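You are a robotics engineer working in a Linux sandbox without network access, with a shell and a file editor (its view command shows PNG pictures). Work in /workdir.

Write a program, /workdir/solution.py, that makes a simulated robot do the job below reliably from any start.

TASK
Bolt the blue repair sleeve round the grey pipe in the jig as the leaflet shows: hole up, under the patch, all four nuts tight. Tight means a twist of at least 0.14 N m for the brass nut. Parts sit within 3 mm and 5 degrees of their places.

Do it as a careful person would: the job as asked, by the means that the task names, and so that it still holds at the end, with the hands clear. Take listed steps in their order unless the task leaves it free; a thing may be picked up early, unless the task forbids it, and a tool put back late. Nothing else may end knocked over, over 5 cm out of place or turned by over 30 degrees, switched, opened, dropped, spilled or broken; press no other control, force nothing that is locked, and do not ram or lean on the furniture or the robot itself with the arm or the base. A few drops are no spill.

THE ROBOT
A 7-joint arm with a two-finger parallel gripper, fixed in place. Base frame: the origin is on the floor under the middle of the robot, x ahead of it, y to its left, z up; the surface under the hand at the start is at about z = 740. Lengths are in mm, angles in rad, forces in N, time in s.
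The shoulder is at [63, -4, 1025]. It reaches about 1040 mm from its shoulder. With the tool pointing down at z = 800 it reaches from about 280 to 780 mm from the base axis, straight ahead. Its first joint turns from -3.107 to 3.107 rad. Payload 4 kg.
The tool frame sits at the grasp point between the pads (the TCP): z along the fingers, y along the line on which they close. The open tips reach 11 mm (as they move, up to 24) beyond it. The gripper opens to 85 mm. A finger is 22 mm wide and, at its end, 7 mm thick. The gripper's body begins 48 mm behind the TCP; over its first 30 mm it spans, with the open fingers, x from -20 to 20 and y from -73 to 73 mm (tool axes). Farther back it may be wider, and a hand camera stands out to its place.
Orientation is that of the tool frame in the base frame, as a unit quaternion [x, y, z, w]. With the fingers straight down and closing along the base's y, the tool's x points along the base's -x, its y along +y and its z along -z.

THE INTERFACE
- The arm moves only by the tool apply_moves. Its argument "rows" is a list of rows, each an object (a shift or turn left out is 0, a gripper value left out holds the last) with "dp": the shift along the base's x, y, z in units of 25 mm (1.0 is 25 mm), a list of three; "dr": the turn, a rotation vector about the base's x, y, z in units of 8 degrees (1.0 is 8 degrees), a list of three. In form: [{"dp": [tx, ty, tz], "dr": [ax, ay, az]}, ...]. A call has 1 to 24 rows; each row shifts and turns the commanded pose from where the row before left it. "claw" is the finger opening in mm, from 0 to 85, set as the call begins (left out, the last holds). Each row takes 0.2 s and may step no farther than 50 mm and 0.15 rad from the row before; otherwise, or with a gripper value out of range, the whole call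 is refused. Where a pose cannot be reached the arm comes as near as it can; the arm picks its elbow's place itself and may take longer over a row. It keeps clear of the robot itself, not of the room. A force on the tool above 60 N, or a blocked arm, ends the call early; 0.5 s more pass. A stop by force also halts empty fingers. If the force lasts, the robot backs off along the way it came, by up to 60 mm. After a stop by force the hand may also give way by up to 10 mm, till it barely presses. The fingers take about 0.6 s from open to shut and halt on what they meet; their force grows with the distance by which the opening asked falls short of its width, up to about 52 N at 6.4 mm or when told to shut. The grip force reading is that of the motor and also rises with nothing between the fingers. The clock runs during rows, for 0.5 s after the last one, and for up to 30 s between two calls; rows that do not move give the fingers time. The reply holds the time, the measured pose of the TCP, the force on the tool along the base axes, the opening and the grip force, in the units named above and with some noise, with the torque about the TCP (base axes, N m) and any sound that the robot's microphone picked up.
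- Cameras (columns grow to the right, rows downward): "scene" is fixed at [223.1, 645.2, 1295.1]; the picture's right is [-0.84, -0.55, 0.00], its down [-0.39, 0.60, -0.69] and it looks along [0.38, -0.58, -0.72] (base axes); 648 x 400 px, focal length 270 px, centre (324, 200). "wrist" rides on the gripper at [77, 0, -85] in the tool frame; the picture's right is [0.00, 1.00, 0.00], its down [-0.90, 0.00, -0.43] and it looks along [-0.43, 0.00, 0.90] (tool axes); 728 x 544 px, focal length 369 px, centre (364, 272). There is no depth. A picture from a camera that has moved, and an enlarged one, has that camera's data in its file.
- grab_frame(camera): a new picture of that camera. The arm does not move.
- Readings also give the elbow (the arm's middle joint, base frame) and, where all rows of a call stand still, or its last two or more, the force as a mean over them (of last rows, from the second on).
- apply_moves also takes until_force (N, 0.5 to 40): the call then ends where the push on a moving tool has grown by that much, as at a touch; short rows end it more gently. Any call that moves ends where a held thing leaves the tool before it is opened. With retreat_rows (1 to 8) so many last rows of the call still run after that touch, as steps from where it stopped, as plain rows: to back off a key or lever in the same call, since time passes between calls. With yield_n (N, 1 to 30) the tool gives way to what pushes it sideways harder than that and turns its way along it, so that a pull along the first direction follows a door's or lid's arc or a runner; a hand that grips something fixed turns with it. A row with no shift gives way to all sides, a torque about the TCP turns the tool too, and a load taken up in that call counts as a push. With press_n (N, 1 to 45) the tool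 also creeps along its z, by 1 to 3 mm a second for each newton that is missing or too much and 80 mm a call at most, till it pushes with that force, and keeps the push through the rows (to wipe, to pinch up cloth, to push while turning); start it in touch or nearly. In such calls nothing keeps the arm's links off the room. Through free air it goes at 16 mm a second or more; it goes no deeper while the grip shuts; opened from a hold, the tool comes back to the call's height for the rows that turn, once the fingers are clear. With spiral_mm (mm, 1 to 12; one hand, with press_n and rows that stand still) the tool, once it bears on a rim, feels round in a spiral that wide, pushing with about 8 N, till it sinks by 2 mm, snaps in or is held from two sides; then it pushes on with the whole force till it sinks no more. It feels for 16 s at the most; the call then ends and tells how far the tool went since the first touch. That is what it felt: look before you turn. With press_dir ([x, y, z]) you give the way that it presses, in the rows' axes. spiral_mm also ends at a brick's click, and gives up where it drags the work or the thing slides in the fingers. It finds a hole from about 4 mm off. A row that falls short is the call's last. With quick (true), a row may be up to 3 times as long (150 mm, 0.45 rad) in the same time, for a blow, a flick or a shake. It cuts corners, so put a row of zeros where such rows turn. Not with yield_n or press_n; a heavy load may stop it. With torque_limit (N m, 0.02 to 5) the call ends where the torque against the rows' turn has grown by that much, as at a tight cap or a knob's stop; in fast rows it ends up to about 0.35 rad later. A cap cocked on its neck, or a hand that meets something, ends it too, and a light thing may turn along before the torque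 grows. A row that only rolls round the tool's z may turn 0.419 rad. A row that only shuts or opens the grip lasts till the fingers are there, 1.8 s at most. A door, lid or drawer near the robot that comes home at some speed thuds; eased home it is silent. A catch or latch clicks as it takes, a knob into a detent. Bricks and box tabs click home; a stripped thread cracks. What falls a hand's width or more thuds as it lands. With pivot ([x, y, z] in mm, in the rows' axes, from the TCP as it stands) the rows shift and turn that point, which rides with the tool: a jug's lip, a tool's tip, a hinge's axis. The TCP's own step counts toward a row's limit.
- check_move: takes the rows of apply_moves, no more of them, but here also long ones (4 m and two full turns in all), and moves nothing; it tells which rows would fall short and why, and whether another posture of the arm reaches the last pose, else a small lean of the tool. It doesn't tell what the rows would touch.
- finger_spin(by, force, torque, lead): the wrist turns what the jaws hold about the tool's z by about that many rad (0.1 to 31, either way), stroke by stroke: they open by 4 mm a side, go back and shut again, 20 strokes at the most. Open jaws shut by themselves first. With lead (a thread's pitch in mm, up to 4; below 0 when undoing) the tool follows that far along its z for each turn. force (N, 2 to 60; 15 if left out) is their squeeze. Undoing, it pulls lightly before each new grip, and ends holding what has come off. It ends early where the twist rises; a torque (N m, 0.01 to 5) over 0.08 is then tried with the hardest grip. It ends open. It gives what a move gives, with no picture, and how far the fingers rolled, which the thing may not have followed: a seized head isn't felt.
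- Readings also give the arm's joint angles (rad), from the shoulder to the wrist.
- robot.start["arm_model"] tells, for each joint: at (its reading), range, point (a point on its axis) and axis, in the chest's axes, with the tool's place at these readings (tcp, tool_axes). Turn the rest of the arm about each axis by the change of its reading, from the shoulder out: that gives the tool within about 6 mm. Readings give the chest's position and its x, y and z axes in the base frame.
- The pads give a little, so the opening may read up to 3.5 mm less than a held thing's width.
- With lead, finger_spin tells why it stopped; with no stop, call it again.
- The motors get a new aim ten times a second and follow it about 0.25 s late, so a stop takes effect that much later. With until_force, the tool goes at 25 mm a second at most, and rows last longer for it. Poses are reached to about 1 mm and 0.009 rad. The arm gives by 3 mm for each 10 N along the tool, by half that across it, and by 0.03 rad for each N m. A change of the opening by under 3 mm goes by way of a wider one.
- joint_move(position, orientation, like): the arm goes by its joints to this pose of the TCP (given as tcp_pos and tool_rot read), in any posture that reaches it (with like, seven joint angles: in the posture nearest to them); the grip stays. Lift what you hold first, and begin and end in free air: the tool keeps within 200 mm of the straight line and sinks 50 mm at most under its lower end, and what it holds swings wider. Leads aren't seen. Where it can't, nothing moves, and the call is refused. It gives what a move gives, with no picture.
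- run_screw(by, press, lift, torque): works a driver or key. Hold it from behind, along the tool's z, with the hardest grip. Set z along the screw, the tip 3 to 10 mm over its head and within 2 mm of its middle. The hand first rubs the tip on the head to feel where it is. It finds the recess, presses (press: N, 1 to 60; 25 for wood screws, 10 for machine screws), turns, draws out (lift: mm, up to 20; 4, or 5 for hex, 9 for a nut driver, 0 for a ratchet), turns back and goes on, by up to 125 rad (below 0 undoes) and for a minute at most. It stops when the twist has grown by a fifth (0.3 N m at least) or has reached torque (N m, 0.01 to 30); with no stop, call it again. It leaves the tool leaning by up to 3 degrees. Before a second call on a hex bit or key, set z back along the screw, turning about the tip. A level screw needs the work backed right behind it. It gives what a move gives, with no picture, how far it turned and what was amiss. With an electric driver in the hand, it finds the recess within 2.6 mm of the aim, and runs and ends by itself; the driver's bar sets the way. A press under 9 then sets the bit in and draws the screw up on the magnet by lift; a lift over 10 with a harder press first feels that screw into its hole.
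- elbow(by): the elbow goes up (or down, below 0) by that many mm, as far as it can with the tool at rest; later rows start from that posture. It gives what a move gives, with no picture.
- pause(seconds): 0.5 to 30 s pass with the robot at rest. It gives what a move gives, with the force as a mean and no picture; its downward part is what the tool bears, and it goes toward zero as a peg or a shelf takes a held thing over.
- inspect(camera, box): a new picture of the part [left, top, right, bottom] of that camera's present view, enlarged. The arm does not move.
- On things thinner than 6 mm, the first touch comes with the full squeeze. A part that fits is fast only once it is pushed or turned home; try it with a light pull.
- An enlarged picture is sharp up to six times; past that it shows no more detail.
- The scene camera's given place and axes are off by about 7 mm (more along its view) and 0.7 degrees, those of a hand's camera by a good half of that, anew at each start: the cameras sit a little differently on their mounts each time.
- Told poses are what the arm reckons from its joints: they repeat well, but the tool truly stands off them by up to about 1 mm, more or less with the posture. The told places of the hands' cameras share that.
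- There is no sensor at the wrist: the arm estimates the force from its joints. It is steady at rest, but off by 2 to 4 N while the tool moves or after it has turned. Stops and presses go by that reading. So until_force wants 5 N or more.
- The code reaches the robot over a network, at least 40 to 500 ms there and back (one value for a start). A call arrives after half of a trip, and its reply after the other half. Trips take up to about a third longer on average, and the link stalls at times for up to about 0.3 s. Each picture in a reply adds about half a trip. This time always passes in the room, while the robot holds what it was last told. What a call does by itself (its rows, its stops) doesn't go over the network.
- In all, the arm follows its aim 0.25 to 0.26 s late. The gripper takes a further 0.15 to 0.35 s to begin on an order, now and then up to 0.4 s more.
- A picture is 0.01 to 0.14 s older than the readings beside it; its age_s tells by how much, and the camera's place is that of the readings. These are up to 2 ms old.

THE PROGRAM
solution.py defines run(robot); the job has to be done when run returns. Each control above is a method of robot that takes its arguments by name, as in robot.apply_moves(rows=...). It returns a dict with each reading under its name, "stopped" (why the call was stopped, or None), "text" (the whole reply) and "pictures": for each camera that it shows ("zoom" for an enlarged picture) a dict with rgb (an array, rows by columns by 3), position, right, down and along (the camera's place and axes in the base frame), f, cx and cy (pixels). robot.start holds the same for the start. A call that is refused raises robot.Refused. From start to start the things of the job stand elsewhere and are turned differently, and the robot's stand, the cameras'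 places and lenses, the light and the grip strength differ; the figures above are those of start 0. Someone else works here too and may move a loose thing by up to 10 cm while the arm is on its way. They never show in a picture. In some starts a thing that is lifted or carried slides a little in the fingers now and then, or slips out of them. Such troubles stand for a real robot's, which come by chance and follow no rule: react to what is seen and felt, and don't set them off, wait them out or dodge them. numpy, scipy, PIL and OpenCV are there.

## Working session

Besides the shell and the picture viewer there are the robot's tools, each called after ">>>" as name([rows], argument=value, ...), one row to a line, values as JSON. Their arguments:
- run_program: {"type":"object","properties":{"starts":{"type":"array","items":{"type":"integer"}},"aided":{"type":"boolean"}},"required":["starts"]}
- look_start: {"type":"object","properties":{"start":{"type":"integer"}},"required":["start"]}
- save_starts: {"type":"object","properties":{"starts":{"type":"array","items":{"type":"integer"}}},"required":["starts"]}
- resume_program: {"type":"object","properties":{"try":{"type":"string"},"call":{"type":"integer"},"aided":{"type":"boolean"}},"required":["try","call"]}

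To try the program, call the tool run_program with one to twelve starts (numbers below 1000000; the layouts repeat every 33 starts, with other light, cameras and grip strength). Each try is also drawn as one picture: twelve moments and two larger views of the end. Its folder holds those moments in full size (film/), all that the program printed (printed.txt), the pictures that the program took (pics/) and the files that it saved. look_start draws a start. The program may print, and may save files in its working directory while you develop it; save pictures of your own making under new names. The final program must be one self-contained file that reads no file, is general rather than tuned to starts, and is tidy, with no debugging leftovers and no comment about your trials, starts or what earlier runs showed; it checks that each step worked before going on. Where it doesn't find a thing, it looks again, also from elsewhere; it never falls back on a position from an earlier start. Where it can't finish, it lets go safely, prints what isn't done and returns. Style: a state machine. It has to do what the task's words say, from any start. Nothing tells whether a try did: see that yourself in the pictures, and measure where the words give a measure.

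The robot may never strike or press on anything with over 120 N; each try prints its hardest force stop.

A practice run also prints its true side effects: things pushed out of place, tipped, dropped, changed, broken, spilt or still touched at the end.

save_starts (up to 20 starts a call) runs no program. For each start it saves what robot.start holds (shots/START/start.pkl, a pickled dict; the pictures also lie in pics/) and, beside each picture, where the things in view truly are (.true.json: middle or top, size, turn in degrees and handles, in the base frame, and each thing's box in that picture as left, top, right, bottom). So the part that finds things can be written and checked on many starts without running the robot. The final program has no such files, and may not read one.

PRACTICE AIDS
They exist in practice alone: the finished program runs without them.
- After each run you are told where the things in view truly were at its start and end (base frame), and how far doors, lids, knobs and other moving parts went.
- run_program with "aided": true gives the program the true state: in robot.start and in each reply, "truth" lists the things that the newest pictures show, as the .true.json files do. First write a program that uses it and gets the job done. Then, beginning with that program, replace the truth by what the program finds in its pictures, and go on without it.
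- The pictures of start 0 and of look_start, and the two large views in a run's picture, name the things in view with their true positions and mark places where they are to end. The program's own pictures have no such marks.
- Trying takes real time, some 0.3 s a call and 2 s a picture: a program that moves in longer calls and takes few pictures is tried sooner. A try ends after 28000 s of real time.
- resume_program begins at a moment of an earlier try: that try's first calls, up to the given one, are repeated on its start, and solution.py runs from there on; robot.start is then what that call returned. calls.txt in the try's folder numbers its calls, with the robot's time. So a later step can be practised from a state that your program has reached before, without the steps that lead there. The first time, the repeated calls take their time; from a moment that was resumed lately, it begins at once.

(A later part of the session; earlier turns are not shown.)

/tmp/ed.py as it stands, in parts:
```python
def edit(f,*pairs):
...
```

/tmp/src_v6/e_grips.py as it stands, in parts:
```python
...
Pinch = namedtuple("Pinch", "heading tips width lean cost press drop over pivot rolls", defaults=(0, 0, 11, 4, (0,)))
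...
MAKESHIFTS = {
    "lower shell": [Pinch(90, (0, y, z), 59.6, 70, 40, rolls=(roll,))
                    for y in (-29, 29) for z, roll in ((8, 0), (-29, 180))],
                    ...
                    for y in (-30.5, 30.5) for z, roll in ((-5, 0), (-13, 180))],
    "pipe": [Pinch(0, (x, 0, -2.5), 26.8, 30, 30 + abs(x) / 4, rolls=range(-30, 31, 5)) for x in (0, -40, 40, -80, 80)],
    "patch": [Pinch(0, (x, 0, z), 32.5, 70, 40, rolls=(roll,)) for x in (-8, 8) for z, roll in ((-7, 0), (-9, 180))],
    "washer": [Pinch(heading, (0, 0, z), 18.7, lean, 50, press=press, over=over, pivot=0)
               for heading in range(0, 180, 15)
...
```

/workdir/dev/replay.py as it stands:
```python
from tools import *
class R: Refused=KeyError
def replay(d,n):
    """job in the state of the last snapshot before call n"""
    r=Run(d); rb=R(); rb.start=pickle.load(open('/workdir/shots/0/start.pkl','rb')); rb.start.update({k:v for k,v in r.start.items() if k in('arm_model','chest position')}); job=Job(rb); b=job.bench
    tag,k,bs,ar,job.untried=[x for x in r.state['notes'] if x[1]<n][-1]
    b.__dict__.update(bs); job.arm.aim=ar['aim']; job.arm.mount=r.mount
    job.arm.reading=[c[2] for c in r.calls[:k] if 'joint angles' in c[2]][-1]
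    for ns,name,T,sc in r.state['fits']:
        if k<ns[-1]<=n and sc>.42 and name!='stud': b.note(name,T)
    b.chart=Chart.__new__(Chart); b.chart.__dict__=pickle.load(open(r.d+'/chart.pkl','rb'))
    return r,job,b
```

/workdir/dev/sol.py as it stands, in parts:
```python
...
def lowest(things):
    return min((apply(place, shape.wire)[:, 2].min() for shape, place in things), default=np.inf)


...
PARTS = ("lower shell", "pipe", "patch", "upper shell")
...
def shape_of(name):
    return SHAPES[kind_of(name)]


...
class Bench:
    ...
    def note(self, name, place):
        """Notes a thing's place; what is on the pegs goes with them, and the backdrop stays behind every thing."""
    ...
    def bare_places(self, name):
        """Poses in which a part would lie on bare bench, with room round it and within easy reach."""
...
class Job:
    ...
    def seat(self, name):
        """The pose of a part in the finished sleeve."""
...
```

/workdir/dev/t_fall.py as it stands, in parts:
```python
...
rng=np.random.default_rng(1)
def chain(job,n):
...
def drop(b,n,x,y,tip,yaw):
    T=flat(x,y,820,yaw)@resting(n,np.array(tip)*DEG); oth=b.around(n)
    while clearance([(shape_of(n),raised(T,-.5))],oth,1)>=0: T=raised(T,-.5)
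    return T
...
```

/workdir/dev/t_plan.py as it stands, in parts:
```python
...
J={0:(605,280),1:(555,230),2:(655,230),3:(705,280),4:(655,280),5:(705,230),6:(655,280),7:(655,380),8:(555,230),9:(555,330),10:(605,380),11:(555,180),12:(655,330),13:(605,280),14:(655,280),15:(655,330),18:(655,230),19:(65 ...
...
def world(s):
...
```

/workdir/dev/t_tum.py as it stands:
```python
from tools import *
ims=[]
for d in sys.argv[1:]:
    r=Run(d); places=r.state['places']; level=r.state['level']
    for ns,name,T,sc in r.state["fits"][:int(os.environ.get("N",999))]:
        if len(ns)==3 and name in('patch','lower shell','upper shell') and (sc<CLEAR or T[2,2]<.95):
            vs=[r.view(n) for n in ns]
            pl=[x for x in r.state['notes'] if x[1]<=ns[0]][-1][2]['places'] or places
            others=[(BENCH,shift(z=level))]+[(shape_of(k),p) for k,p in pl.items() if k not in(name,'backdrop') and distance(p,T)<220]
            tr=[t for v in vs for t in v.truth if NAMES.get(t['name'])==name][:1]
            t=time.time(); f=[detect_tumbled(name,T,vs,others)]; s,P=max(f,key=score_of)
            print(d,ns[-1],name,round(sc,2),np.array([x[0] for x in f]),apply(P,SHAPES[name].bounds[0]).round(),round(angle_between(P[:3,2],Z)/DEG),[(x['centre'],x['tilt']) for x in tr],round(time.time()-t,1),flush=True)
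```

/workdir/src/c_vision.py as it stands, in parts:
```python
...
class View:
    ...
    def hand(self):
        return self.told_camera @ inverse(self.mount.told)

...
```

```bash
cd /workdir; cat src/b_parts.py | sed -n 1,249p; cat dev/t_plan.py
```

```text
# ---------------------------------------------------------------- the things of the job
# x runs along the pipe (or the long side), z up from the underside; lengths in mm.

PIPE_RADIUS = 13.4
RING_RADIUS = 8.6
PLATE_TOP = 10.0
AXIS_HEIGHT = 22.4
STUD_TOP = 52.4
BOSS_TOP = 20.0
WASHER_HEIGHT = 3.0
NUT_HEIGHT = 10.0
PEG_SHOULDER = 25.6
REST_HEIGHT = 8.5 + PIPE_RADIUS * np.sqrt(2)
STUDS = [(17.0, 30.5), (-17.0, -30.5), (-17.0, 30.5), (17.0, -30.5)]
PEGS = (-60.0, -20.0, 20.0, 60.0)
SIDES = (-1, 1)
PARTS = ("lower shell", "pipe", "patch", "upper shell")
WASHERS = tuple(f"washer {k}" for k in (1, 2, 3, 4))
NUTS = tuple(f"nut {k}" for k in (1, 2, 3, 4))


def add_vee(shape, xs, foot, notch):
    for side in SIDES:
        shape.prism([(0, foot), (side * 22, foot), (side * 22, notch + 15), (side * 15, notch + 15), (0, notch)],
                    0, *xs, 0.5)


def jig_shape():
    shape = Shape(3.5)
    shape.box((-117.4, 117.4), (-49.6, 49.6), (0, PLATE_TOP), 0.4)
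    for s in SIDES:
        shape.box((s * 102.5, s * 113.6), (-21.8, 21.8), (PLATE_TOP, 33.6), 0.3)
        add_vee(shape, (s * 80, s * 96), PLATE_TOP, 12.7)
        rail = [(0, PLATE_TOP), (6.1, PLATE_TOP), (6.1, 17), (2, 17), (0, 14.5)]
        shape.prism([(s * (22.5 + out), z) for out, z in rail], 0, -29.5, 29.5)
        shape.prism([(z, s * (30.5 + out)) for out, z in rail], 1, -21.5, 21.5)
        for t in SIDES:
            shape.arc((s * 100, t * 38, 11), 2, 3.45)
    return shape


def add_stud(shape, centre):
    shape.rod(centre, 2, 22.1, STUD_TOP - 2, 3.96, 0.7)
    shape.rod(centre, 2, STUD_TOP - 2, STUD_TOP, 3.0, 0)
    shape.arc((*centre, STUD_TOP), 2, 3.0)
    return shape


def lower_shape():
    shape = Shape(2.0)
    shape.box((-29.8, 29.8), (-22, 22), (0, 4), 0.3)
    shape.vault(AXIS_HEIGHT, PIPE_RADIUS, 21, 29.6, np.pi + 0.05, 2 * np.pi - 0.05)
    for s in SIDES:
        shape.box((-29.7, 29.7), (s * 16.5, s * 41.2), (14.5, 22.1), 0.5)
        shape.box((-29.8, 29.8), (s * 17, s * 22), (0, 14.5), 0)
        shape.line((-29.5, s * PIPE_RADIUS, 22.1), (29.5, s * PIPE_RADIUS, 22.1), 0.5)
        for radius in (PIPE_RADIUS, 16.5):
            shape.arc((s * 29.6, 0, AXIS_HEIGHT), 0, radius, np.pi + 0.1, 2 * np.pi - 0.1, 0.5)
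    for stud in STUDS:
        add_stud(shape, stud)
    return shape


def upper_shape():
    shape = Shape(2.0)
    shape.vault(0, 16.5, 21, 30, 0.1, np.pi - 0.1)
    shape.outline((0, 0), 0, -30, 30, 21, above=8)
    for s in SIDES:
        shape.box((-30, 30), (s * 19.4, s * 41.5), (0, 8.1), 0.5)
        shape.arc((s * 30, 0, 0.1), 0, 16.5, 0.1, np.pi - 0.1)
        shape.arc((s * 30, 0, 0.1), 0, 21, 0.4, np.pi - 0.4)
    for stud in STUDS:
        shape.rod(stud, 2, 8.1, BOSS_TOP, 9.9, 0.5)
        shape.arc((*stud, BOSS_TOP), 2, 9.75, weight=0.7)
        shape.arc((*stud, BOSS_TOP), 2, 4.7, weight=1.5)
    return shape


def patch_shape():
    """Its origin lies on the axis of its curve, a little under its long edges."""
    shape = Shape(2.0, relief=0.25)
    rim = 0.112
    shape.vault(0, PIPE_RADIUS, 16.45, 28, rim, np.pi - rim)
    shape.outline((0, 0), 0, -28, 28, 16.45, above=2.5)
    for s in SIDES:
        shape.line((-28, s * 16.35, 1.85), (28, s * 16.35, 1.85))
        shape.arc((s * 28, 0, 0), 0, 16.45, rim, np.pi - rim)
        shape.arc((s * 28, 0, 0), 0, 13.5, rim, np.pi - rim, 0.4)
    return shape


def pipe_shape():
    """Its origin is its middle, and its z points up wherever the hole is."""
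    shape = Shape(2.5)
    shape.rod((0, 0), 0, -100, 100, PIPE_RADIUS, 0.6)
    for s in SIDES:
        shape.arc((s * 100, 0, 0), 0, PIPE_RADIUS, weight=1.5)
        shape.arc((s * 100, 0, 0), 0, 10.6)
    return shape


def washer_shape():
    """Its origin is its middle."""
    shape = Shape(1.0)
    shape.rod((0, 0), 2, -WASHER_HEIGHT / 2, WASHER_HEIGHT / 2, 9.35, 0)
    for s, radius in product(SIDES, (4.6, 9.35)):
        shape.arc((0, 0, s * WASHER_HEIGHT / 2), 2, radius)
    return shape


def nut_shape():
    """Its origin is its middle, and two of its flats face along y."""
    shape = Shape(0.8)
    a = np.arange(6) * np.pi / 3
    shape.prism(7.52 * np.c_[np.cos(a), np.sin(a)], 2, -NUT_HEIGHT / 2, NUT_HEIGHT / 2)
    for s in SIDES:
        shape.arc((0, 0, s * NUT_HEIGHT / 2), 2, 4.25, weight=1.5)
    return shape


def board_shape():
    shape = Shape(3.5)
    shape.box((-81.8, 81.8), (-37.8, 37.8), (0, 13.8))
    for x in PEGS:
        for s in SIDES:
            shape.rod((x, s * 20), 2, 13.8, PEG_SHOULDER, 5.7, 0)
            shape.arc((x, s * 20, 29), 2, 4.0, weight=0.3)
    return shape


def rest_shape():
    shape = Shape(3.0)
    shape.box((-70, 70), (-19.5, 19.5), (0, 7.5))
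    for s in SIDES:
        add_vee(shape, (s * 54, s * 70), 0, 8.5)
    return shape


def wrench_shape():
    """The tee wrench, standing in its block."""
    shape = Shape(3.5)
    shape.box((-45, 45), (-27, 27), (0, 40))
    shape.rod((0, 0), 2, 40, 118, 7, 0)
    shape.rod((0, 118), 0, -48, 48, 8)
    return shape


def backdrop_shape():
    """The space that is left to the leaning leaflet and to whatever else stands behind the work."""
    shape = Shape()
    shape.prism([(0, 0), (0, 250), (340, 250)], 1, -500, 500, 0)
    return shape


def bench_shape():
    shape = Shape()
    shape.box((0, 1200), (-300, 1000), (-100, -0.5), 0)
    return shape


BENCH = bench_shape()
STUD = add_stud(Shape(1.0), (0, 0))
SHAPES = {"jig": jig_shape(), "lower shell": lower_shape(), "upper shell": upper_shape(), "patch": patch_shape(),
          "pipe": pipe_shape(), "washer": washer_shape(), "nut": nut_shape(), "peg board": board_shape(),
          "pipe rest": rest_shape(), "wrench": wrench_shape(), "backdrop": backdrop_shape()}


def kind_of(name):
    return name.rstrip(" 1234")


def shape_of(name):
    return SHAPES[kind_of(name)]


def standing(name):
    """How high a thing's origin is over what it stands on."""
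    return -shape_of(name).wire[:, 2].min()


def resting(name, tip):
    """The pose in which a thing, tipped by that rotation vector, rests on the origin with its middle over it."""
    shape = shape_of(name)
    return shift(*-apply(turn(tip), shape.bounds[0])[:2], -lowest([(shape, turn(tip))])) @ turn(tip)


def upright(name, place):
    """Of the poses in which a thing looks the same, the one whose z points up most and whose x is most level.

    The pictures do not show a slight tilt of a small part well, so that is taken away.
    """
    roll = np.arctan2(-place[2, 1], place[2, 2])
    if name == "pipe" or name == "patch" and abs(roll) < 12 * DEG:
        return place @ turn(roll * X)
    step = {"washer": 15, "nut": 60}.get(kind_of(name))
    if step is None:
        return place
    alike = [place @ turn(flip * X) @ turn(yaw * DEG * Z) for flip in (0, np.pi) for yaw in range(0, 180, step)]
    place = max(alike, key=lambda T: T[2, 2] - abs(T[2, 0]))
    tilt = min((swing(axis, Z) for axis in (place[:3, 2], place[:3, 1], -place[:3, 1])), key=np.linalg.norm)
    return about(place[:3, 3], tilt) @ place if np.linalg.norm(tilt) < 10 * DEG else place


# ---------------------------------------------------------------- the gripper, in the tool frame

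FULLY_OPEN = 85.0
CAMERA_TILT = np.arcsin(0.4301)
NOMINAL_MOUNT = shift(76.9, 0, -84.7) @ turn(-CAMERA_TILT * Y) @ turn(np.pi / 2 * Z)


def tip_reach(opening):
    """How far the tips stand beyond the TCP: the fingers swing on links."""
    return np.sqrt(57.49 ** 2 - (opening / 2 - 5.6) ** 2) - 33.3


@lru_cache(maxsize=None)
def gripper_shape(opening):
    shape = Shape(1.5)
    half, tip = opening / 2, tip_reach(opening)
    for s in SIDES:
        inner, outer = s * half, s * (half + 6.6)
        shape.box((-11, 11), (inner, outer), (tip - 37.2, tip), 0)
        shape.box((-7.5, 7.5), (outer, s * (half + 14)), (tip - 40, tip - 12), 0)
        for x, y in ((11, inner), (11, outer), (-11, inner)):
            shape.line((x, y, tip - 6), (x, y, tip - 35))
        shape.line((11, inner + s, tip - 3.05), (11, outer - s, tip - 3.05), 5.0)
        link = [(half + 1, tip - 38), (half + 15, tip - 38), (24, -80), (4, -80)]
        shape.prism([(s * y, z) for y, z in link], 0, -19.5, 19.5, 0)
        brace = [(half + 10, tip - 41), (half + 33, tip - 44), (68 - opening / 9, -85), (25, -85)]
        shape.prism([(s * y, z) for y, z in brace], 0, -14, 14, 0)
    shape.box((-20, 20), (-22, 22), (-90, -66), 0)
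    return shape


def wrist_shape():
    """The gripper's body and the camera on it."""
    shape = Shape()
    shape.rod((0, 0), 2, -350, -85, 48, 0)
    shape.box((40, 105), (-48, 48), (-130, -70), 0)
    return shape


WRIST = wrist_shape()


def hand_at(tool, opening):
    return [(gripper_shape(round(opening)), tool), (WRIST, tool)]
from data import *
# offline planning on the true layouts
J={0:(605,280),1:(555,230),2:(655,230),3:(705,280),4:(655,280),5:(705,230),6:(655,280),7:(655,380),8:(555,230),9:(555,330),10:(605,380),11:(555,180),12:(655,330),13:(605,280),14:(655,280),15:(655,330),18:(655,230),19:(655,230),20:(705,230)}
class R: Refused=KeyError
def world(s):
    r=R(); r.start=pickle.load(open(f'/workdir/shots/{s}/start.pkl','rb')); job=Job(r); b=job.bench
    th=truth(s)
    b.places['jig']=flat(*J[s],740,np.pi/2)
    for n,t in th.items():
        if n!='leaflet': b.places[n]=flat(*t['centre'][:2],max(753.4,t['centre'][2]) if n=='pipe' else 740+standing(n),t['yaw']*DEG)
    for w,n,x in zip(WASHERS,NUTS,PEGS): b.pegged[w]=flat(x,20,PEG_SHOULDER+1.5,np.pi/2); b.pegged[n]=flat(x,-20,PEG_SHOULDER+5,np.pi/2)
    b.note('peg board',b.places['peg board'])
    back=max(apply(place, shape.wire)[:, 0].max() for shape, place in b.others("wrench")); b.places['backdrop']=shift(max(J[s][0]+120,back+15),J[s][1],740)
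    if s in S8:
        wide,close,tr,_=survey(f'008_start{s}'); b.chart=Chart(wide+close[::2],740,[place[:3, 3] for _, place in b.others("backdrop")], 60)
    job.arm.aim=pointing(1.5,place=(500,200,900))
    return job,b
def desc(p): return 'NONE' if p is None else f'c{p[0].cost:.0f} w{p[0].width} op{p[0].opening} lean{angle_between(p[0].hold[:3,2],-Z)/DEG:.0f}'
if __name__=='__main__':
  for s in map(int,sys.argv[1:]):
    job,b=world(s); out=f'{s}'
    def show(n,f):
        global out
        t=time.time(); p=f(); t=time.time()-t
        if p is None or p[0].cost>0 or t>1.5 or n=='park': out+=f' | {n} {desc(p)} {t:.1f}s'
        return p
    if s in (8,13,20): p=show('park',lambda:job.parking('pipe')); b.note('pipe',p[1]); out+=f' at {p[1][:3,3]}'
    if s==18: b.note('pipe',b.places['pipe rest']@shift(20,0,REST_HEIGHT))
    for n in PARTS+WASHERS+NUTS:
        seat=job.seat(n); f=(lambda:job.spinning(n,turned(raised(seat,THREAD),15))) if n in NUTS else lambda:job.seating(n)
        p=show(n,f)
        if p is None and b.chart:
            p=show('park',lambda:job.parking(n))
            if p: b.note(n,p[1]); out+=f' at {p[1][:2,3]}'; show(n,f)
        b.pegged.pop(n,None); b.note(n,seat)
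        if n=='pipe': 
            seat=min(turned(seat,180),key=lambda q:abs(job.arm.roll(job.arm.within_reach(q@pointing(0,place=(-53,0,75)))))); b.note(n,seat)
            for w in (-3*np.sign(seat[1,0]),3*np.sign(seat[1,0])): p=job.rolling(seat,w); out+=f' roll {angle_between(p[1][:3,2],Z)/DEG if p else 0:.0f}({desc(p)})'
    for n in NUTS: show('re-'+n,lambda:job.spinning(n,[b.places[n]]))
    show('true',lambda:job.rolling(b.places['pipe'],0.13)); print(out,flush=True)
```

```bash
cd /workdir/dev; export OMP_NUM_THREADS=1 OPENBLAS_NUM_THREADS=1
(N=38 timeout 500 python3 t_tum.py 011_start76 > /tmp/w1.txt 2>&1 &) ; timeout 500 python3 t_tum.py 012_start109 014_start176 015_start205 | cut -c1-170; sleep 20; cut -c1-170 /tmp/w1.txt; cat ../src/d_arm.py
```

```text
012_start109 146 patch 0.35 [0.62] [551. 455. 756.] 161 [([550.0, 455.0, 756.0], 161)] 11.0
012_start109 152 patch 0.28 [0.6] [551. 455. 757.] 161 [([550.0, 455.0, 756.0], 161)] 14.3
012_start109 160 patch 0.35 [0.65] [551. 455. 756.] 161 [([550.0, 455.0, 756.0], 161)] 13.5
012_start109 186 patch 0.3 [0.65] [551. 455. 756.] 161 [([550.0, 455.0, 756.0], 161)] 10.9
012_start109 194 patch 0.22 [0.34] [550. 453. 761.] 142 [([550.0, 455.0, 756.0], 161)] 11.2
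012_start109 200 patch 0.31 [0.66] [551. 455. 757.] 161 [([550.0, 455.0, 756.0], 161)] 11.5
012_start109 214 patch 0.31 [0.66] [551. 455. 756.] 161 [([550.0, 455.0, 756.0], 161)] 13.4
012_start109 220 patch 0.47 [0.61] [551. 455. 756.] 161 [([550.0, 455.0, 756.0], 161)] 10.7
012_start109 254 patch 0.58 [0.62] [409. 445. 768.] 90 [([408.0, 445.0, 768.0], 90)] 11.4
012_start109 325 upper shell 0.66 [0.66] [567. 322. 774.] 35 [([566.0, 321.0, 774.0], 34)] 17.3
012_start109 345 upper shell 0.66 [0.66] [567. 321. 774.] 35 [([566.0, 321.0, 774.0], 35)] 14.7
014_start176 116 patch 0.21 [0.22] [235. 169. 775.] 101 [([484.0, 209.0, 766.0], 115)] 3.4
014_start176 126 patch 0.29 [0.59] [484. 209. 765.] 116 [([484.0, 209.0, 766.0], 115)] 6.8
014_start176 134 patch 0.29 [0.56] [485. 209. 765.] 116 [([484.0, 209.0, 766.0], 115)] 6.7
014_start176 162 patch 0.28 [0.59] [484. 209. 765.] 116 [([484.0, 209.0, 766.0], 115)] 7.3
014_start176 170 patch 0.27 [0.57] [485. 209. 765.] 116 [([484.0, 209.0, 766.0], 115)] 7.8
014_start176 176 patch 0.24 [0.28] [636. 732. 753.] 104 [([484.0, 209.0, 766.0], 115)] 3.0
014_start176 188 patch 0.25 [0.21] [227. 169. 785.] 89 [([484.0, 209.0, 766.0], 115)] 3.7
014_start176 198 patch 0.27 [0.57] [484. 209. 765.] 116 [([484.0, 209.0, 766.0], 115)] 7.3
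014_start176 206 patch 0.26 [0.56] [484. 209. 765.] 116 [([484.0, 209.0, 766.0], 115)] 7.3
014_start176 232 patch 0.23 [0.51] [484. 209. 765.] 116 [([484.0, 209.0, 766.0], 115)] 7.0
014_start176 240 patch 0.29 [0.52] [485. 209. 765.] 116 [([484.0, 209.0, 766.0], 115)] 6.4
014_start176 248 patch 0.28 [0.58] [484. 209. 765.] 116 [([484.0, 209.0, 766.0], 115)] 6.1
014_start176 264 patch 0.29 [0.54] [485. 209. 766.] 116 [([484.0, 209.0, 766.0], 115)] 6.2
014_start176 272 patch 0.33 [0.42] [484. 209. 766.] 116 [([484.0, 209.0, 766.0], 115)] 6.7
014_start176 280 patch 0.31 [0.45] [484. 209. 765.] 117 [([484.0, 209.0, 766.0], 115)] 6.8
014_start176 306 patch 0.27 [0.59] [484. 209. 765.] 116 [([484.0, 209.0, 766.0], 115)] 6.6
014_start176 312 patch 0.2 [0.23] [680. 699. 817.] 84 [([484.0, 209.0, 766.0], 115)] 2.5
014_start176 320 patch 0.26 [0.49] [484. 209. 766.] 116 [([484.0, 209.0, 766.0], 115)] 6.5
015_start205 58 patch 0.14 [0.3] [369.  86. 771.] 73 [([485.0, 555.0, 748.0], 0)] 2.0
015_start205 68 patch 0.68 [0.66] [563. 186. 756.] 180 [([485.0, 555.0, 748.0], 0)] 6.0
015_start205 89 lower shell 0.05 [0.] [581. 173. 774.] 91 [([665.0, 362.0, 783.0], 0)] 2.7
015_start205 217 patch 0.18 [0.] [531. 192. 767.] 75 [([485.0, 555.0, 748.0], 0)] 2.5
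015_start205 233 patch 0.26 [0.] [384. 141. 753.] 109 [([485.0, 555.0, 748.0], 0)] 1.6
015_start205 241 patch 0.31 [0.] [378. 147. 746.] 4 [([485.0, 555.0, 748.0], 0)] 1.5
015_start205 249 patch 0.32 [0.32] [682.  90. 753.] 107 [([485.0, 555.0, 748.0], 0)] 3.5
015_start205 290 patch 0.17 [0.] [467. 560. 768.] 83 [([625.0, 416.0, 777.0], 49)] 2.4
015_start205 302 patch 0.61 [0.61] [625. 417. 777.] 49 [([625.0, 416.0, 777.0], 49)] 9.0
015_start205 312 patch 0.66 [0.66] [624. 418. 777.] 49 [([624.0, 416.0, 776.0], 49)] 8.6
015_start205 322 patch 0.63 [0.63] [623. 419. 777.] 48 [([623.0, 418.0, 776.0], 47)] 8.9
015_start205 333 patch 0.6 [0.61] [622. 420. 776.] 45 [([622.0, 418.0, 775.0], 45)] 8.8
015_start205 343 patch 0.58 [0.58] [621. 420. 775.] 40 [([621.0, 418.0, 774.0], 40)] 8.8
015_start205 353 patch 0.58 [0.54] [622. 421. 774.] 38 [([622.0, 419.0, 773.0], 38)] 8.2
015_start205 359 patch 0.55 [0.57] [622. 421. 773.] 38 [([622.0, 419.0, 773.0], 38)] 9.0
015_start205 365 patch 0.58 [0.58] [622. 421. 774.] 38 [([622.0, 419.0, 773.0], 38)] 9.2
011_start76 148 patch 0.36 [0.61] [469. 474. 747.] 166 [([468.0, 475.0, 747.0], 166)] 9.5
011_start76 156 patch 0.33 [0.66] [469. 474. 747.] 166 [([468.0, 475.0, 747.0], 166)] 8.2
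011_start76 164 patch 0.3 [0.65] [469. 474. 747.] 167 [([468.0, 475.0, 747.0], 166)] 9.5
011_start76 192 patch 0.36 [0.66] [469. 474. 747.] 166 [([468.0, 475.0, 747.0], 166)] 11.2
011_start76 200 patch 0.28 [0.57] [469. 474. 748.] 166 [([468.0, 475.0, 747.0], 166)] 10.3
011_start76 208 patch 0.28 [0.6] [469. 4176 110 patch 0.47, 0.29 -> 0.45 d=2 t116; 0.45 d=2 t116; 0.45 d=2 t116; [115] 131 s
469. 474. 747.] 166 [([468.0, 475.0, 747.0], 166)] 11.3
011_start76 226 patch 0.35 [0.63] [469. 474. 748.] 166 [([468.0, 475.0, 747.0], 166)] 10.2
011_start76 232 patch 0.22 [0.36] [469. 475. 751.] 147 [([468.0, 475.0, 747.0], 166)] 12.4
011_start76 258 patch 0.42 [0.64] [469. 474. 748.] 166 [([468.0, 475.0, 747.0], 166)] 9.4
011_start76 266 patch 0.29 [0.6] [469. 474. 748.] 165 [([468.0, 475.0, 747.0], 166)] 7.8
011_start76 274 patch 0.28 [0.66] [469. 474. 747.] 166 [([468.0, 475.0, 747.0], 166)] 9.6
011_start76 286 patch 0.34 [0.67] [469. 474. 748.] 166 [([468.0, 475.0, 747.0], 166)] 11.7
011_start76 292 patch 0.23 [0.56] [469. 474. 747.] 169 [([468.0, 475.0, 747.0], 166)] 7.5
011_start76 298 patch 0.22 [0.65] [469. 474. 748.] 166 [([468.0, 475.0, 747.0], 166)] 6.5


# ---------------------------------------------------------------- the arm

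class Trouble(Exception):
    """A step did not work."""


class Stuck(Trouble):
    """A step did not work, and is not likely to the next time."""


def pointing(heading, lean=(0, 0, 0), place=(0, 0, 0)):
    """A tool pose: fingers down and the camera toward the heading, then turned by the rotation vector `lean`."""
    return shift(*place) @ turn(lean) @ turn(heading * Z) @ turn(np.pi * X)


def lean_of(tool):
    return swing(-Z, tool[:3, 2])


def heading_of(tool):
    return yaw_of(turn(-lean_of(tool)) @ tool)


class Arm:
    """Moves the tool, and takes the wrist camera's pictures. Poses are those that the pictures go by."""

    def __init__(self, robot):
        self.robot = robot
        self.reading = robot.start
        self.mount = Mount()
        self.bias = np.zeros(3)
        self.aim = self.tool
        model = robot.start["arm_model"]
        column, shoulder, _, elbow, _, wrist, _ = np.array(model["point"])
        self.shoulder = np.add(robot.start["chest position"], [*column[:2], shoulder[2]])
        links = np.diff([shoulder, elbow, wrist, model["tcp"]], axis=0)
        self.upper_arm, self.forearm, self.hand = np.linalg.norm(links, axis=1)

    @property
    def tool(self):
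        return pose(Rotation.from_quat(self.reading["tool_rot"]).as_matrix(), self.reading["tcp_pos"] + self.bias)

    @property
    def opening(self):
        return float(np.clip(self.reading["gripper_width"], 0, 86))

    @property
    def joints(self):
        return self.reading["joint angles"]

    def register(self, views):
        """Learns, from views in two headings, how the camera's told poses go with the tool's."""
        slopes = np.vstack([np.c_[np.eye(3), view.told_tool[:3, :3]] for view in views])
        offsets = np.concatenate([(view.hand - view.told_tool)[:3, 3] for view in views])
        in_room, on_tool = np.linalg.lstsq(slopes, offsets, rcond=0.2)[0].reshape(2, 3)
        self.bias, self.aim = self.bias + in_room, shift(*in_room) @ self.aim
        self.mount.told = self.mount.pose = shift(*on_tool) @ self.mount.told

    def to_wrist(self, tool):
        return tool[:3, 3] - self.hand * tool[:3, 2] - self.shoulder

    def wrist(self, tool):
        """The angles of the last three joints at a pose, with the elbow up."""
        way = self.to_wrist(tool)
        span, hinge = np.linalg.norm(way), unit(np.cross(Z, way))
        bend = np.arccos(min((span ** 2 + self.forearm ** 2 - self.upper_arm ** 2) / (2 * span * self.forearm), 1))
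        forearm = unit(apply(turn(bend * hinge), way))
        axes = np.array([np.cross(hinge, forearm), hinge, forearm]) @ tool[:3, :3]
        return np.arctan2(axes[1, 2], axes[0, 2]), np.arccos(axes[2, 2]), np.arctan2(axes[2, 1], axes[2, 0])

    def roll(self, tool=None):
        """The angle of the last joint at a pose, or at the present one."""
        if tool is None:
            return self.joints[6] + wrap(self.roll(self.aim) - self.joints[6])
        return self.wrist(tool)[2]

    def spans(self, tool, spare=9.0):
        return np.linalg.norm(self.to_wrist(tool)) < self.upper_arm + self.forearm - spare

    def reaches(self, tool):
        """Whether the arm gets there with some way to spare, and with its wrist so bent that it cannot flip over."""
        way, (twist, bend, roll) = self.to_wrist(tool), self.wrist(tool)
        return (self.spans(tool, 8) and self.spans(raised(tool, 20), 5) and np.hypot(*way[:2]) > 250
                and abs(twist) < 1.3 and 0.35 < bend < 1.95 and abs(roll) < 162 * DEG)

    def within_reach(self, tool, pivot=None):
        """The pose, leant toward the robot about the pivot as far as it takes to reach it."""
        pivot = tool[:3, 3] if pivot is None else pivot
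        axis = unit(np.cross(pivot - self.shoulder, Z))
        leant = (about(pivot, lean * DEG * axis) @ tool for lean in range(50))
        return next(filter(self.spans, leant), tool)

    def viewpoint(self, target, roll, away):
        """The tool pose that shows the target, clear of the fingers, from that far away."""
        tool = pointing(roll + np.arctan2(*(target - self.shoulder)[1::-1]))
        sight = self.mount.pose[:3, 3] + away * apply(turn(-15 * DEG * Y), Z)
        return self.within_reach(shift(*(target - apply(tool, sight))) @ tool, target)

    def call(self, control, **arguments):
        """Runs a control that moves the arm its own way."""
        self.reading = getattr(self.robot, control)(**arguments)
        self.aim = self.tool
        return self.reading

    def follow(self, poses, step=40.0, rest=0, **options):
        """Goes straight from pose to pose, `step` mm a row at most; tells whether nothing stopped it."""
        rows, last = [], self.aim
        for target in poses:
            way, twist = target[:3, 3] - last[:3, 3], turn_between(last, target)
            count = int(max(np.linalg.norm(way) / step, np.linalg.norm(twist) / 0.14)) + 1
            rows += [{"dp": (way / count / 25).tolist(), "dr": (twist / count / (8 * DEG)).tolist()}] * count
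            last = target
        rows += [{}] * rest
        for first in range(0, len(rows), 24):
            self.call("apply_moves", rows=rows[first:first + 24], **options)
            if self.reading["stopped"] or "out of reach" in self.reading["text"]:
                return False
        self.aim = last
        return True

    def move(self, *poses, **options):
        if not self.follow(poses, **options):
            raise Trouble(f"the arm stopped ({self.reading['stopped'] or 'out of reach'})")

    def claw(self, opening):
        self.follow([], rest=3, claw=float(np.clip(opening, 0, FULLY_OPEN)))

    def look(self, points=None, margin=8.0):
        """A picture; with points, the part round them enlarged."""
        if points is None:
            picture = self.robot.grab_frame(camera="wrist")["pictures"]["wrist"]
        else:
            whole = self.robot.start["pictures"]["wrist"]
            size = np.array(whole["rgb"].shape[1::-1])
            seen = apply(inverse(self.tool @ self.mount.pose), points)
            depth = np.maximum(seen[:, 2:], 30)
            pixels = np.vstack([(seen[:, :2] + s * margin) / depth for s in SIDES]) * whole["f"] + size / 2
            half = size * np.clip((np.ptp(pixels, axis=0) / size).max(), 1 / 6, 1) / 2
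            middle = np.clip((pixels.min(0) + pixels.max(0)) / 2, half, size - half)
            box = np.r_[middle - half, middle + half].round().astype(int).tolist()
            picture = self.robot.inspect(camera="wrist", box=box)["pictures"]["zoom"]
        return View(picture, self.tool, self.opening, self.mount)

    def sweep(self, target, height, step):
        """The poses of a way to above the target, no lower than the height, with the last joint within its range."""
        ends = [np.r_[T[:2, 3], max(T[2, 3], height), lean_of(T), roll]
                for T, roll in ((self.aim, self.roll()), (target, self.roll(target)))]
        change = ends[1] - ends[0]
        rows = np.linspace(*ends, int(max(np.linalg.norm(change[:3]) / step, np.linalg.norm(change[3:]) / 0.13)) + 2)
        return [self.within_reach(pointing(roll - self.roll(pointing(0, lean, place)), lean, place))
                for place, lean, roll in zip(rows[:, :3], rows[:, 3:6], rows[:, 6])]

    def fly(self, poses, **options):
        """A move through free air; at its end the elbow is up, and the aim is drawn toward the measured pose."""
        self.move(*poses, rest=1, **options)
        if abs(self.joints[2]) > 0.5:
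            aim = self.aim
            self.call("elbow", by=200)
            self.move(aim, rest=1)
        way, twist = (self.tool - self.aim)[:3, 3], turn_between(self.aim, self.tool)
        self.aim = shift(*0.3 * way) @ about(self.aim[:3, 3], 0.3 * twist) @ self.aim

    def feel(self, target, force):
        """Goes slowly to the target, or until something is in the way."""
        self.follow([target], step=5, until_force=force)
```

```bash
cd /workdir/dev; export OMP_NUM_THREADS=1 OPENBLAS_NUM_THREADS=1
python3 - <<'E'
from ed import edit
edit('e_grips.py',('    "lower shell": [Pinch(90, (0, y, z), 59.6, 70','    "pipe": [Pinch(0, (x, 0, -2.5)'),
'''    "lower shell": [*(Pinch(90, (0, y, z), 59.6, 70, 40, rolls=(roll,))
                      for y in (-29, 29) for z, roll in ((8, 0), (-29, 180))),
                    *(Pinch(0, (x, 0, 25), 69, 60, 50, pivot=12) for x in (-17, 17))],
    "upper shell": [*(Pinch(90, (0, y, z), 60, 70, 40, rolls=(roll,))
                      for y in (-30.5, 30.5) for z, roll in ((-5, 0), (-13, 180))),
                    *(Pinch(0, (x, 0, 1), 82.5, 60, 50) for x in (-17, 17))],
''',
('    "patch": [Pinch(0, (x, 0, z), 32.5','    "washer": [Pinch(heading, (0, 0, z), 18.7, lean'),
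'''    "patch": [*(Pinch(0, (x, 0, z), 32.5, 70, 32 + abs(x), rolls=(roll,))
                for x in (-8, 8, -20, 20, -30, 30) for z, roll in ((-7, 0), (-9, 180))),
              Pinch(90, (0, 0, 8), 56, 70, 60, rolls=(-60, -30, 0, 30, 60)),
              *(Pinch(90, (0, y, -10), 56, 70, 60, rolls=(180,)) for y in (-14, 14))],
''')
E
cd ..; ./build.sh; cd dev; cat data.py | head -30
cat > t_mc.py <<'E'
from t_fall import *
ST={'lower shell':[(0,0,0),(20,0,0),(104,0,0),(180,0,0),(0,90,0),(0,25,0)],'upper shell':[(0,0,0),(35,0,0),(100,0,0),(180,0,0),(0,90,0),(0,25,0)],'patch':[(0,0,0),(50,0,0),(110,0,0),(168,0,0),(0,90,0),(0,30,0)]}
for s in map(int,sys.argv[1:]):
    job,b=world(s); P0=dict(b.places); J=b.places['jig'][:3,3]
    for n in PARTS:
        for tip in ST.get(n,[]):
            u=rng.uniform(0.3,1); xy=P0[n][:2,3]*(1-u)+u*J[:2]+rng.normal(0,15,2); job.hand.blocked=[]
            b.note(n,drop(b,n,*xy,tip,rng.uniform(0,6)))
            z=lowest([(shape_of(n),b.places[n])])-740
            print(s,n,tip,(xy-J[:2]).round(),round(z),chain(job,n),flush=True)
        b.note(n,job.seat(n))
E
cat > /tmp/r.py <<'E'
import sys; sys.path.insert(0,'/workdir/dev')
from replay import *
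import t_fall
for d,n,name in [('015_start205',302,'patch'),('015_start205',365,'patch')]:
    r,job,b=replay(d,n); print(d,n,t_fall.chain(job,name))
E
timeout 300 python3 /tmp/r.py
```

```text
from tools import *
cv2.setNumThreads(1)
S8=(0,1,3,4,5,6,7,8,11,13,15,20)
def jview(f,m,w=85.3):
    p=json.load(open(f[:-4]+'.json')); p['rgb']=np.array(Image.open(f).convert('RGB')); return View(p,None,w,m)
def truth(s):
    ds=glob.glob(f'/workdir/runs/00[56]_start{s%33}')
    if not ds: return {}
    return {NAMES[t['name']]:t for i in range(4) for t in pickle.load(open(f'{ds[0]}/s{i}.pkl','rb')).get('truth',[]) if t['name'] in NAMES}
def survey(d,recal=False):
    d='/workdir/runs/'+d; m=Mount()
    fs=sorted([f for f in glob.glob(d+'/pics/*.png') if '/000_' not in f],key=lambda f:int(os.path.basename(f).split('_')[0]))[:14]
    vs=[jview(f,m) for f in fs]; wide,close=vs[:8],vs[8:]; m.balance(wide)
    if os.path.exists(d+'/cal.pkl') and not recal: J,m.pose=pickle.load(open(d+'/cal.pkl','rb'))
    else:
        J=Bench(None).detect('jig',wide,least=0.1)[0]; J=calibrate(J,best_views(SHAPES['jig'],J,wide,4))
        if len(close)==6 and close[1].f>500: J=calibrate(J,close)
        pickle.dump((J,m.pose),open(d+'/cal.pkl','wb'))
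    if not(len(close)==6 and close[1].f>500): close=[]
    return wide,close,truth(int(d.split('start')[1])),J
015_start205 302 [w32.5 pick4 put45 tilt0 fall10 475,171] seat(c0 w56 op64 lean0 t0) 1s
015_start205 365 STUCK 8s
```

```bash
cd /workdir/dev; export OMP_NUM_THREADS=1 OPENBLAS_NUM_THREADS=1
(timeout 550 python3 t_mc.py 0 3 > /tmp/m1.txt 2>&1 &); timeout 550 python3 t_mc.py 4 11 > /tmp/m2.txt 2>&1; sleep 15; cat /tmp/m1.txt /tmp/m2.txt | grep -c seat; cat /tmp/m1.txt /tmp/m2.txt | grep -v seat | cut -c1-200
```

```text
61
3 lower shell (104, 0, 0) [ -53. -106.] 10 [w59.6 pick16 put30 tilt90 fall0 527,79] [w59.6 pick45 put45 tilt90 fall0 527,79] [w59.6 pick45 put45 tilt90 fall0 527,79] [w59.6 pick45 put45 tilt90 fall0 5
3 upper shell (0, 90, 0) [-15. -10.] 62 [rake [-19. -11.] off 9] [rake [-19. -11.] off 9] [rake [-19. -11.] off 9] [rake [-21.  -6.] off 9] [rake [-19. -11.] off 9] LOOP
4 patch (110, 0, 0) [47. 14.] 62 [rake [-11. -19.] off 7] [w56 pick20 put50 tilt180 fall-0 440,442] [w32.5 pick0 put0 tilt180 fall-0 440,442] [w32.5 pick0 put0 tilt180 fall-0 440,442] [w32.5 pick0 put
4 upper shell (180, 0, 0) [ -47. -135.] 33 [w60 pick0 put0 tilt180 fall0 454,438] [w60 pick0 put0 tilt180 fall0 454,438] [w60 pick0 put0 tilt180 fall0 454,438] [w60 pick0 put0 tilt180 fall0 454,438] [
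11 lower shell (104, 0, 0) [ -81. -119.] 14 [rake [-11. -19.] off 25] [rake [-19. -11.] off 25] [rake [-21.  -6.] off 25] [rake [-22.   0.] off 25] [rake [-22.   0.] off 25] LOOP
11 lower shell (180, 0, 0) [ -94. -127.] 0 [rake [-11. -19.] off 0] [rake [-19. -11.] off 0] [rake [-19. -11.] off 0] [rake [-22.   0.] off 0] [rake [-22.   0.] off 0] LOOP
11 lower shell (0, 90, 0) [-69. -72.] 14 [rake [-11. -19.] off 11] [rake [  0. -22.] off 11] [rake [-11. -19.] off 11] [rake [-19. -11.] off 11] [rake [-19. -11.] off 11] LOOP
11 patch (110, 0, 0) [-70.  47.] 29 [w56 pick50 put20 tilt180 fall-0 649,173] [w32.5 pick4 put4 tilt180 fall-0 649,173] [w32.5 pick4 put4 tilt180 fall-0 649,173] [w32.5 pick4 put4 tilt180 fall-0 649,1
11 upper shell (100, 0, 0) [-15. -96.] 45 [rake [-21.  -6.] off 11] [rake [-21.  -6.] off 11] [rake [-21.  -6.] off 11] [rake [-21.  -6.] off 11] [rake [-21.  -6.] off 11] LOOP
11 upper shell (180, 0, 0) [  2. -32.] 62 [rake [-21.  -6.] off 0] [rake [-21.  -6.] off 0] [rake [-21.  -6.] off 0] [rake [-21.  -6.] off 0] [rake [-21.  -6.] off 0] LOOP
11 upper shell (0, 90, 0) [-15. -11.] 62 [rake [-21.  -6.] off 9] [rake [-21.  -6.] off 9] [rake [-21.  -6.] off 9] [rake [-21.  -6.] off 9] [rake [-21.  -6.] off 9] LOOP
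```

```bash
cd /workdir/dev; export OMP_NUM_THREADS=1 OPENBLAS_NUM_THREADS=1
cat > /tmp/r.py <<'E'
import sys; sys.path.insert(0,'/workdir/dev')
from t_fall import *
for s in S8:
    job,b=world(s); print(s,b.chart.points[0,0,:2],b.chart.points[-1,-1,:2],b.places['backdrop'][0,3].round(),[len(b.bare_places(n)) for n in PARTS+('nut 1',)],[p[:2,3].round().tolist() for p in b.bare_places('lower shell')[:4]])
    if s==11: print({k:v[:2,3].round().tolist() for k,v in b.places.items() if k[-1] not in '1234'})
E
timeout 400 python3 /tmp/r.py
```

```text
0 [348.  28.] [774. 570.] 725.0 [11, 2, 12, 9, 12] [[394.0, 300.0], [404.0, 284.0], [402.0, 292.0], [410.0, 300.0]]
1 [279.98   0.  ] [715.98 488.  ] 675.0 [4, 5, 12, 4, 12] [[426.0, 416.0], [434.0, 402.0], [440.0, 422.0], [436.0, 424.0]]
3 [418.  16.] [882. 538.] 852.0 [12, 9, 12, 12, 12] [[502.0, 72.0], [500.0, 88.0], [506.0, 60.0], [518.0, 78.0]]
4 [390.  16.] [818. 686.] 807.0 [12, 12, 12, 12, 12] [[454.0, 438.0], [466.0, 428.0], [454.0, 454.0], [464.0, 444.0]]
5 [417. -11.] [851. 513.] 844.0 [12, 5, 12, 7, 12] [[497.0, 45.0], [499.0, 61.0], [503.0, 77.0], [513.0, 45.0]]
6 [399.44  29.  ] [809.44 539.  ] 779.0 [7, 1, 12, 5, 12] [[443.0, 471.0], [551.0, 169.0], [503.0, 73.0], [545.0, 173.0]]
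7 [415.  97.] [803. 647.] 775.0 [12, 3, 12, 12, 12] [[459.0, 205.0], [459.0, 221.0], [463.0, 189.0], [473.0, 173.0]]
8 [314.92  -7.  ] [688.92 489.  ] 675.0 [0, 0, 12, 0, 12] []
11 [331. -69.] [709. 463.] 675.0 [0, 7, 7, 0, 11] []
{'jig': [555.0, 180.0], 'lower shell': [396.0, 1.0], 'pipe': [504.0, 405.0], 'patch': [391.0, 310.0], 'upper shell': [539.0, -9.0], 'wrench': [650.0, 19.0], 'peg board': [444.0, 171.0], 'pipe rest': [516.0, 368.0], 'backdrop': [675.0, 180.0]}
13 [334.96  11.  ] [720.96 551.  ] 725.0 [12, 5, 12, 12, 12] [[469.0, 215.0], [471.0, 211.0], [483.0, 201.0], [467.0, 199.0]]
15 [393.  56.] [809. 660.] 786.0 [12, 12, 12, 12, 12] [[437.0, 244.0], [437.0, 260.0], [443.0, 228.0], [437.0, 276.0]]
20 [449.96 -44.  ] [885.96 488.  ] 825.0 [12, 10, 12, 12, 12] [[554.0, 146.0], [554.0, 162.0], [554.0, 142.0], [568.0, 158.0]]
```

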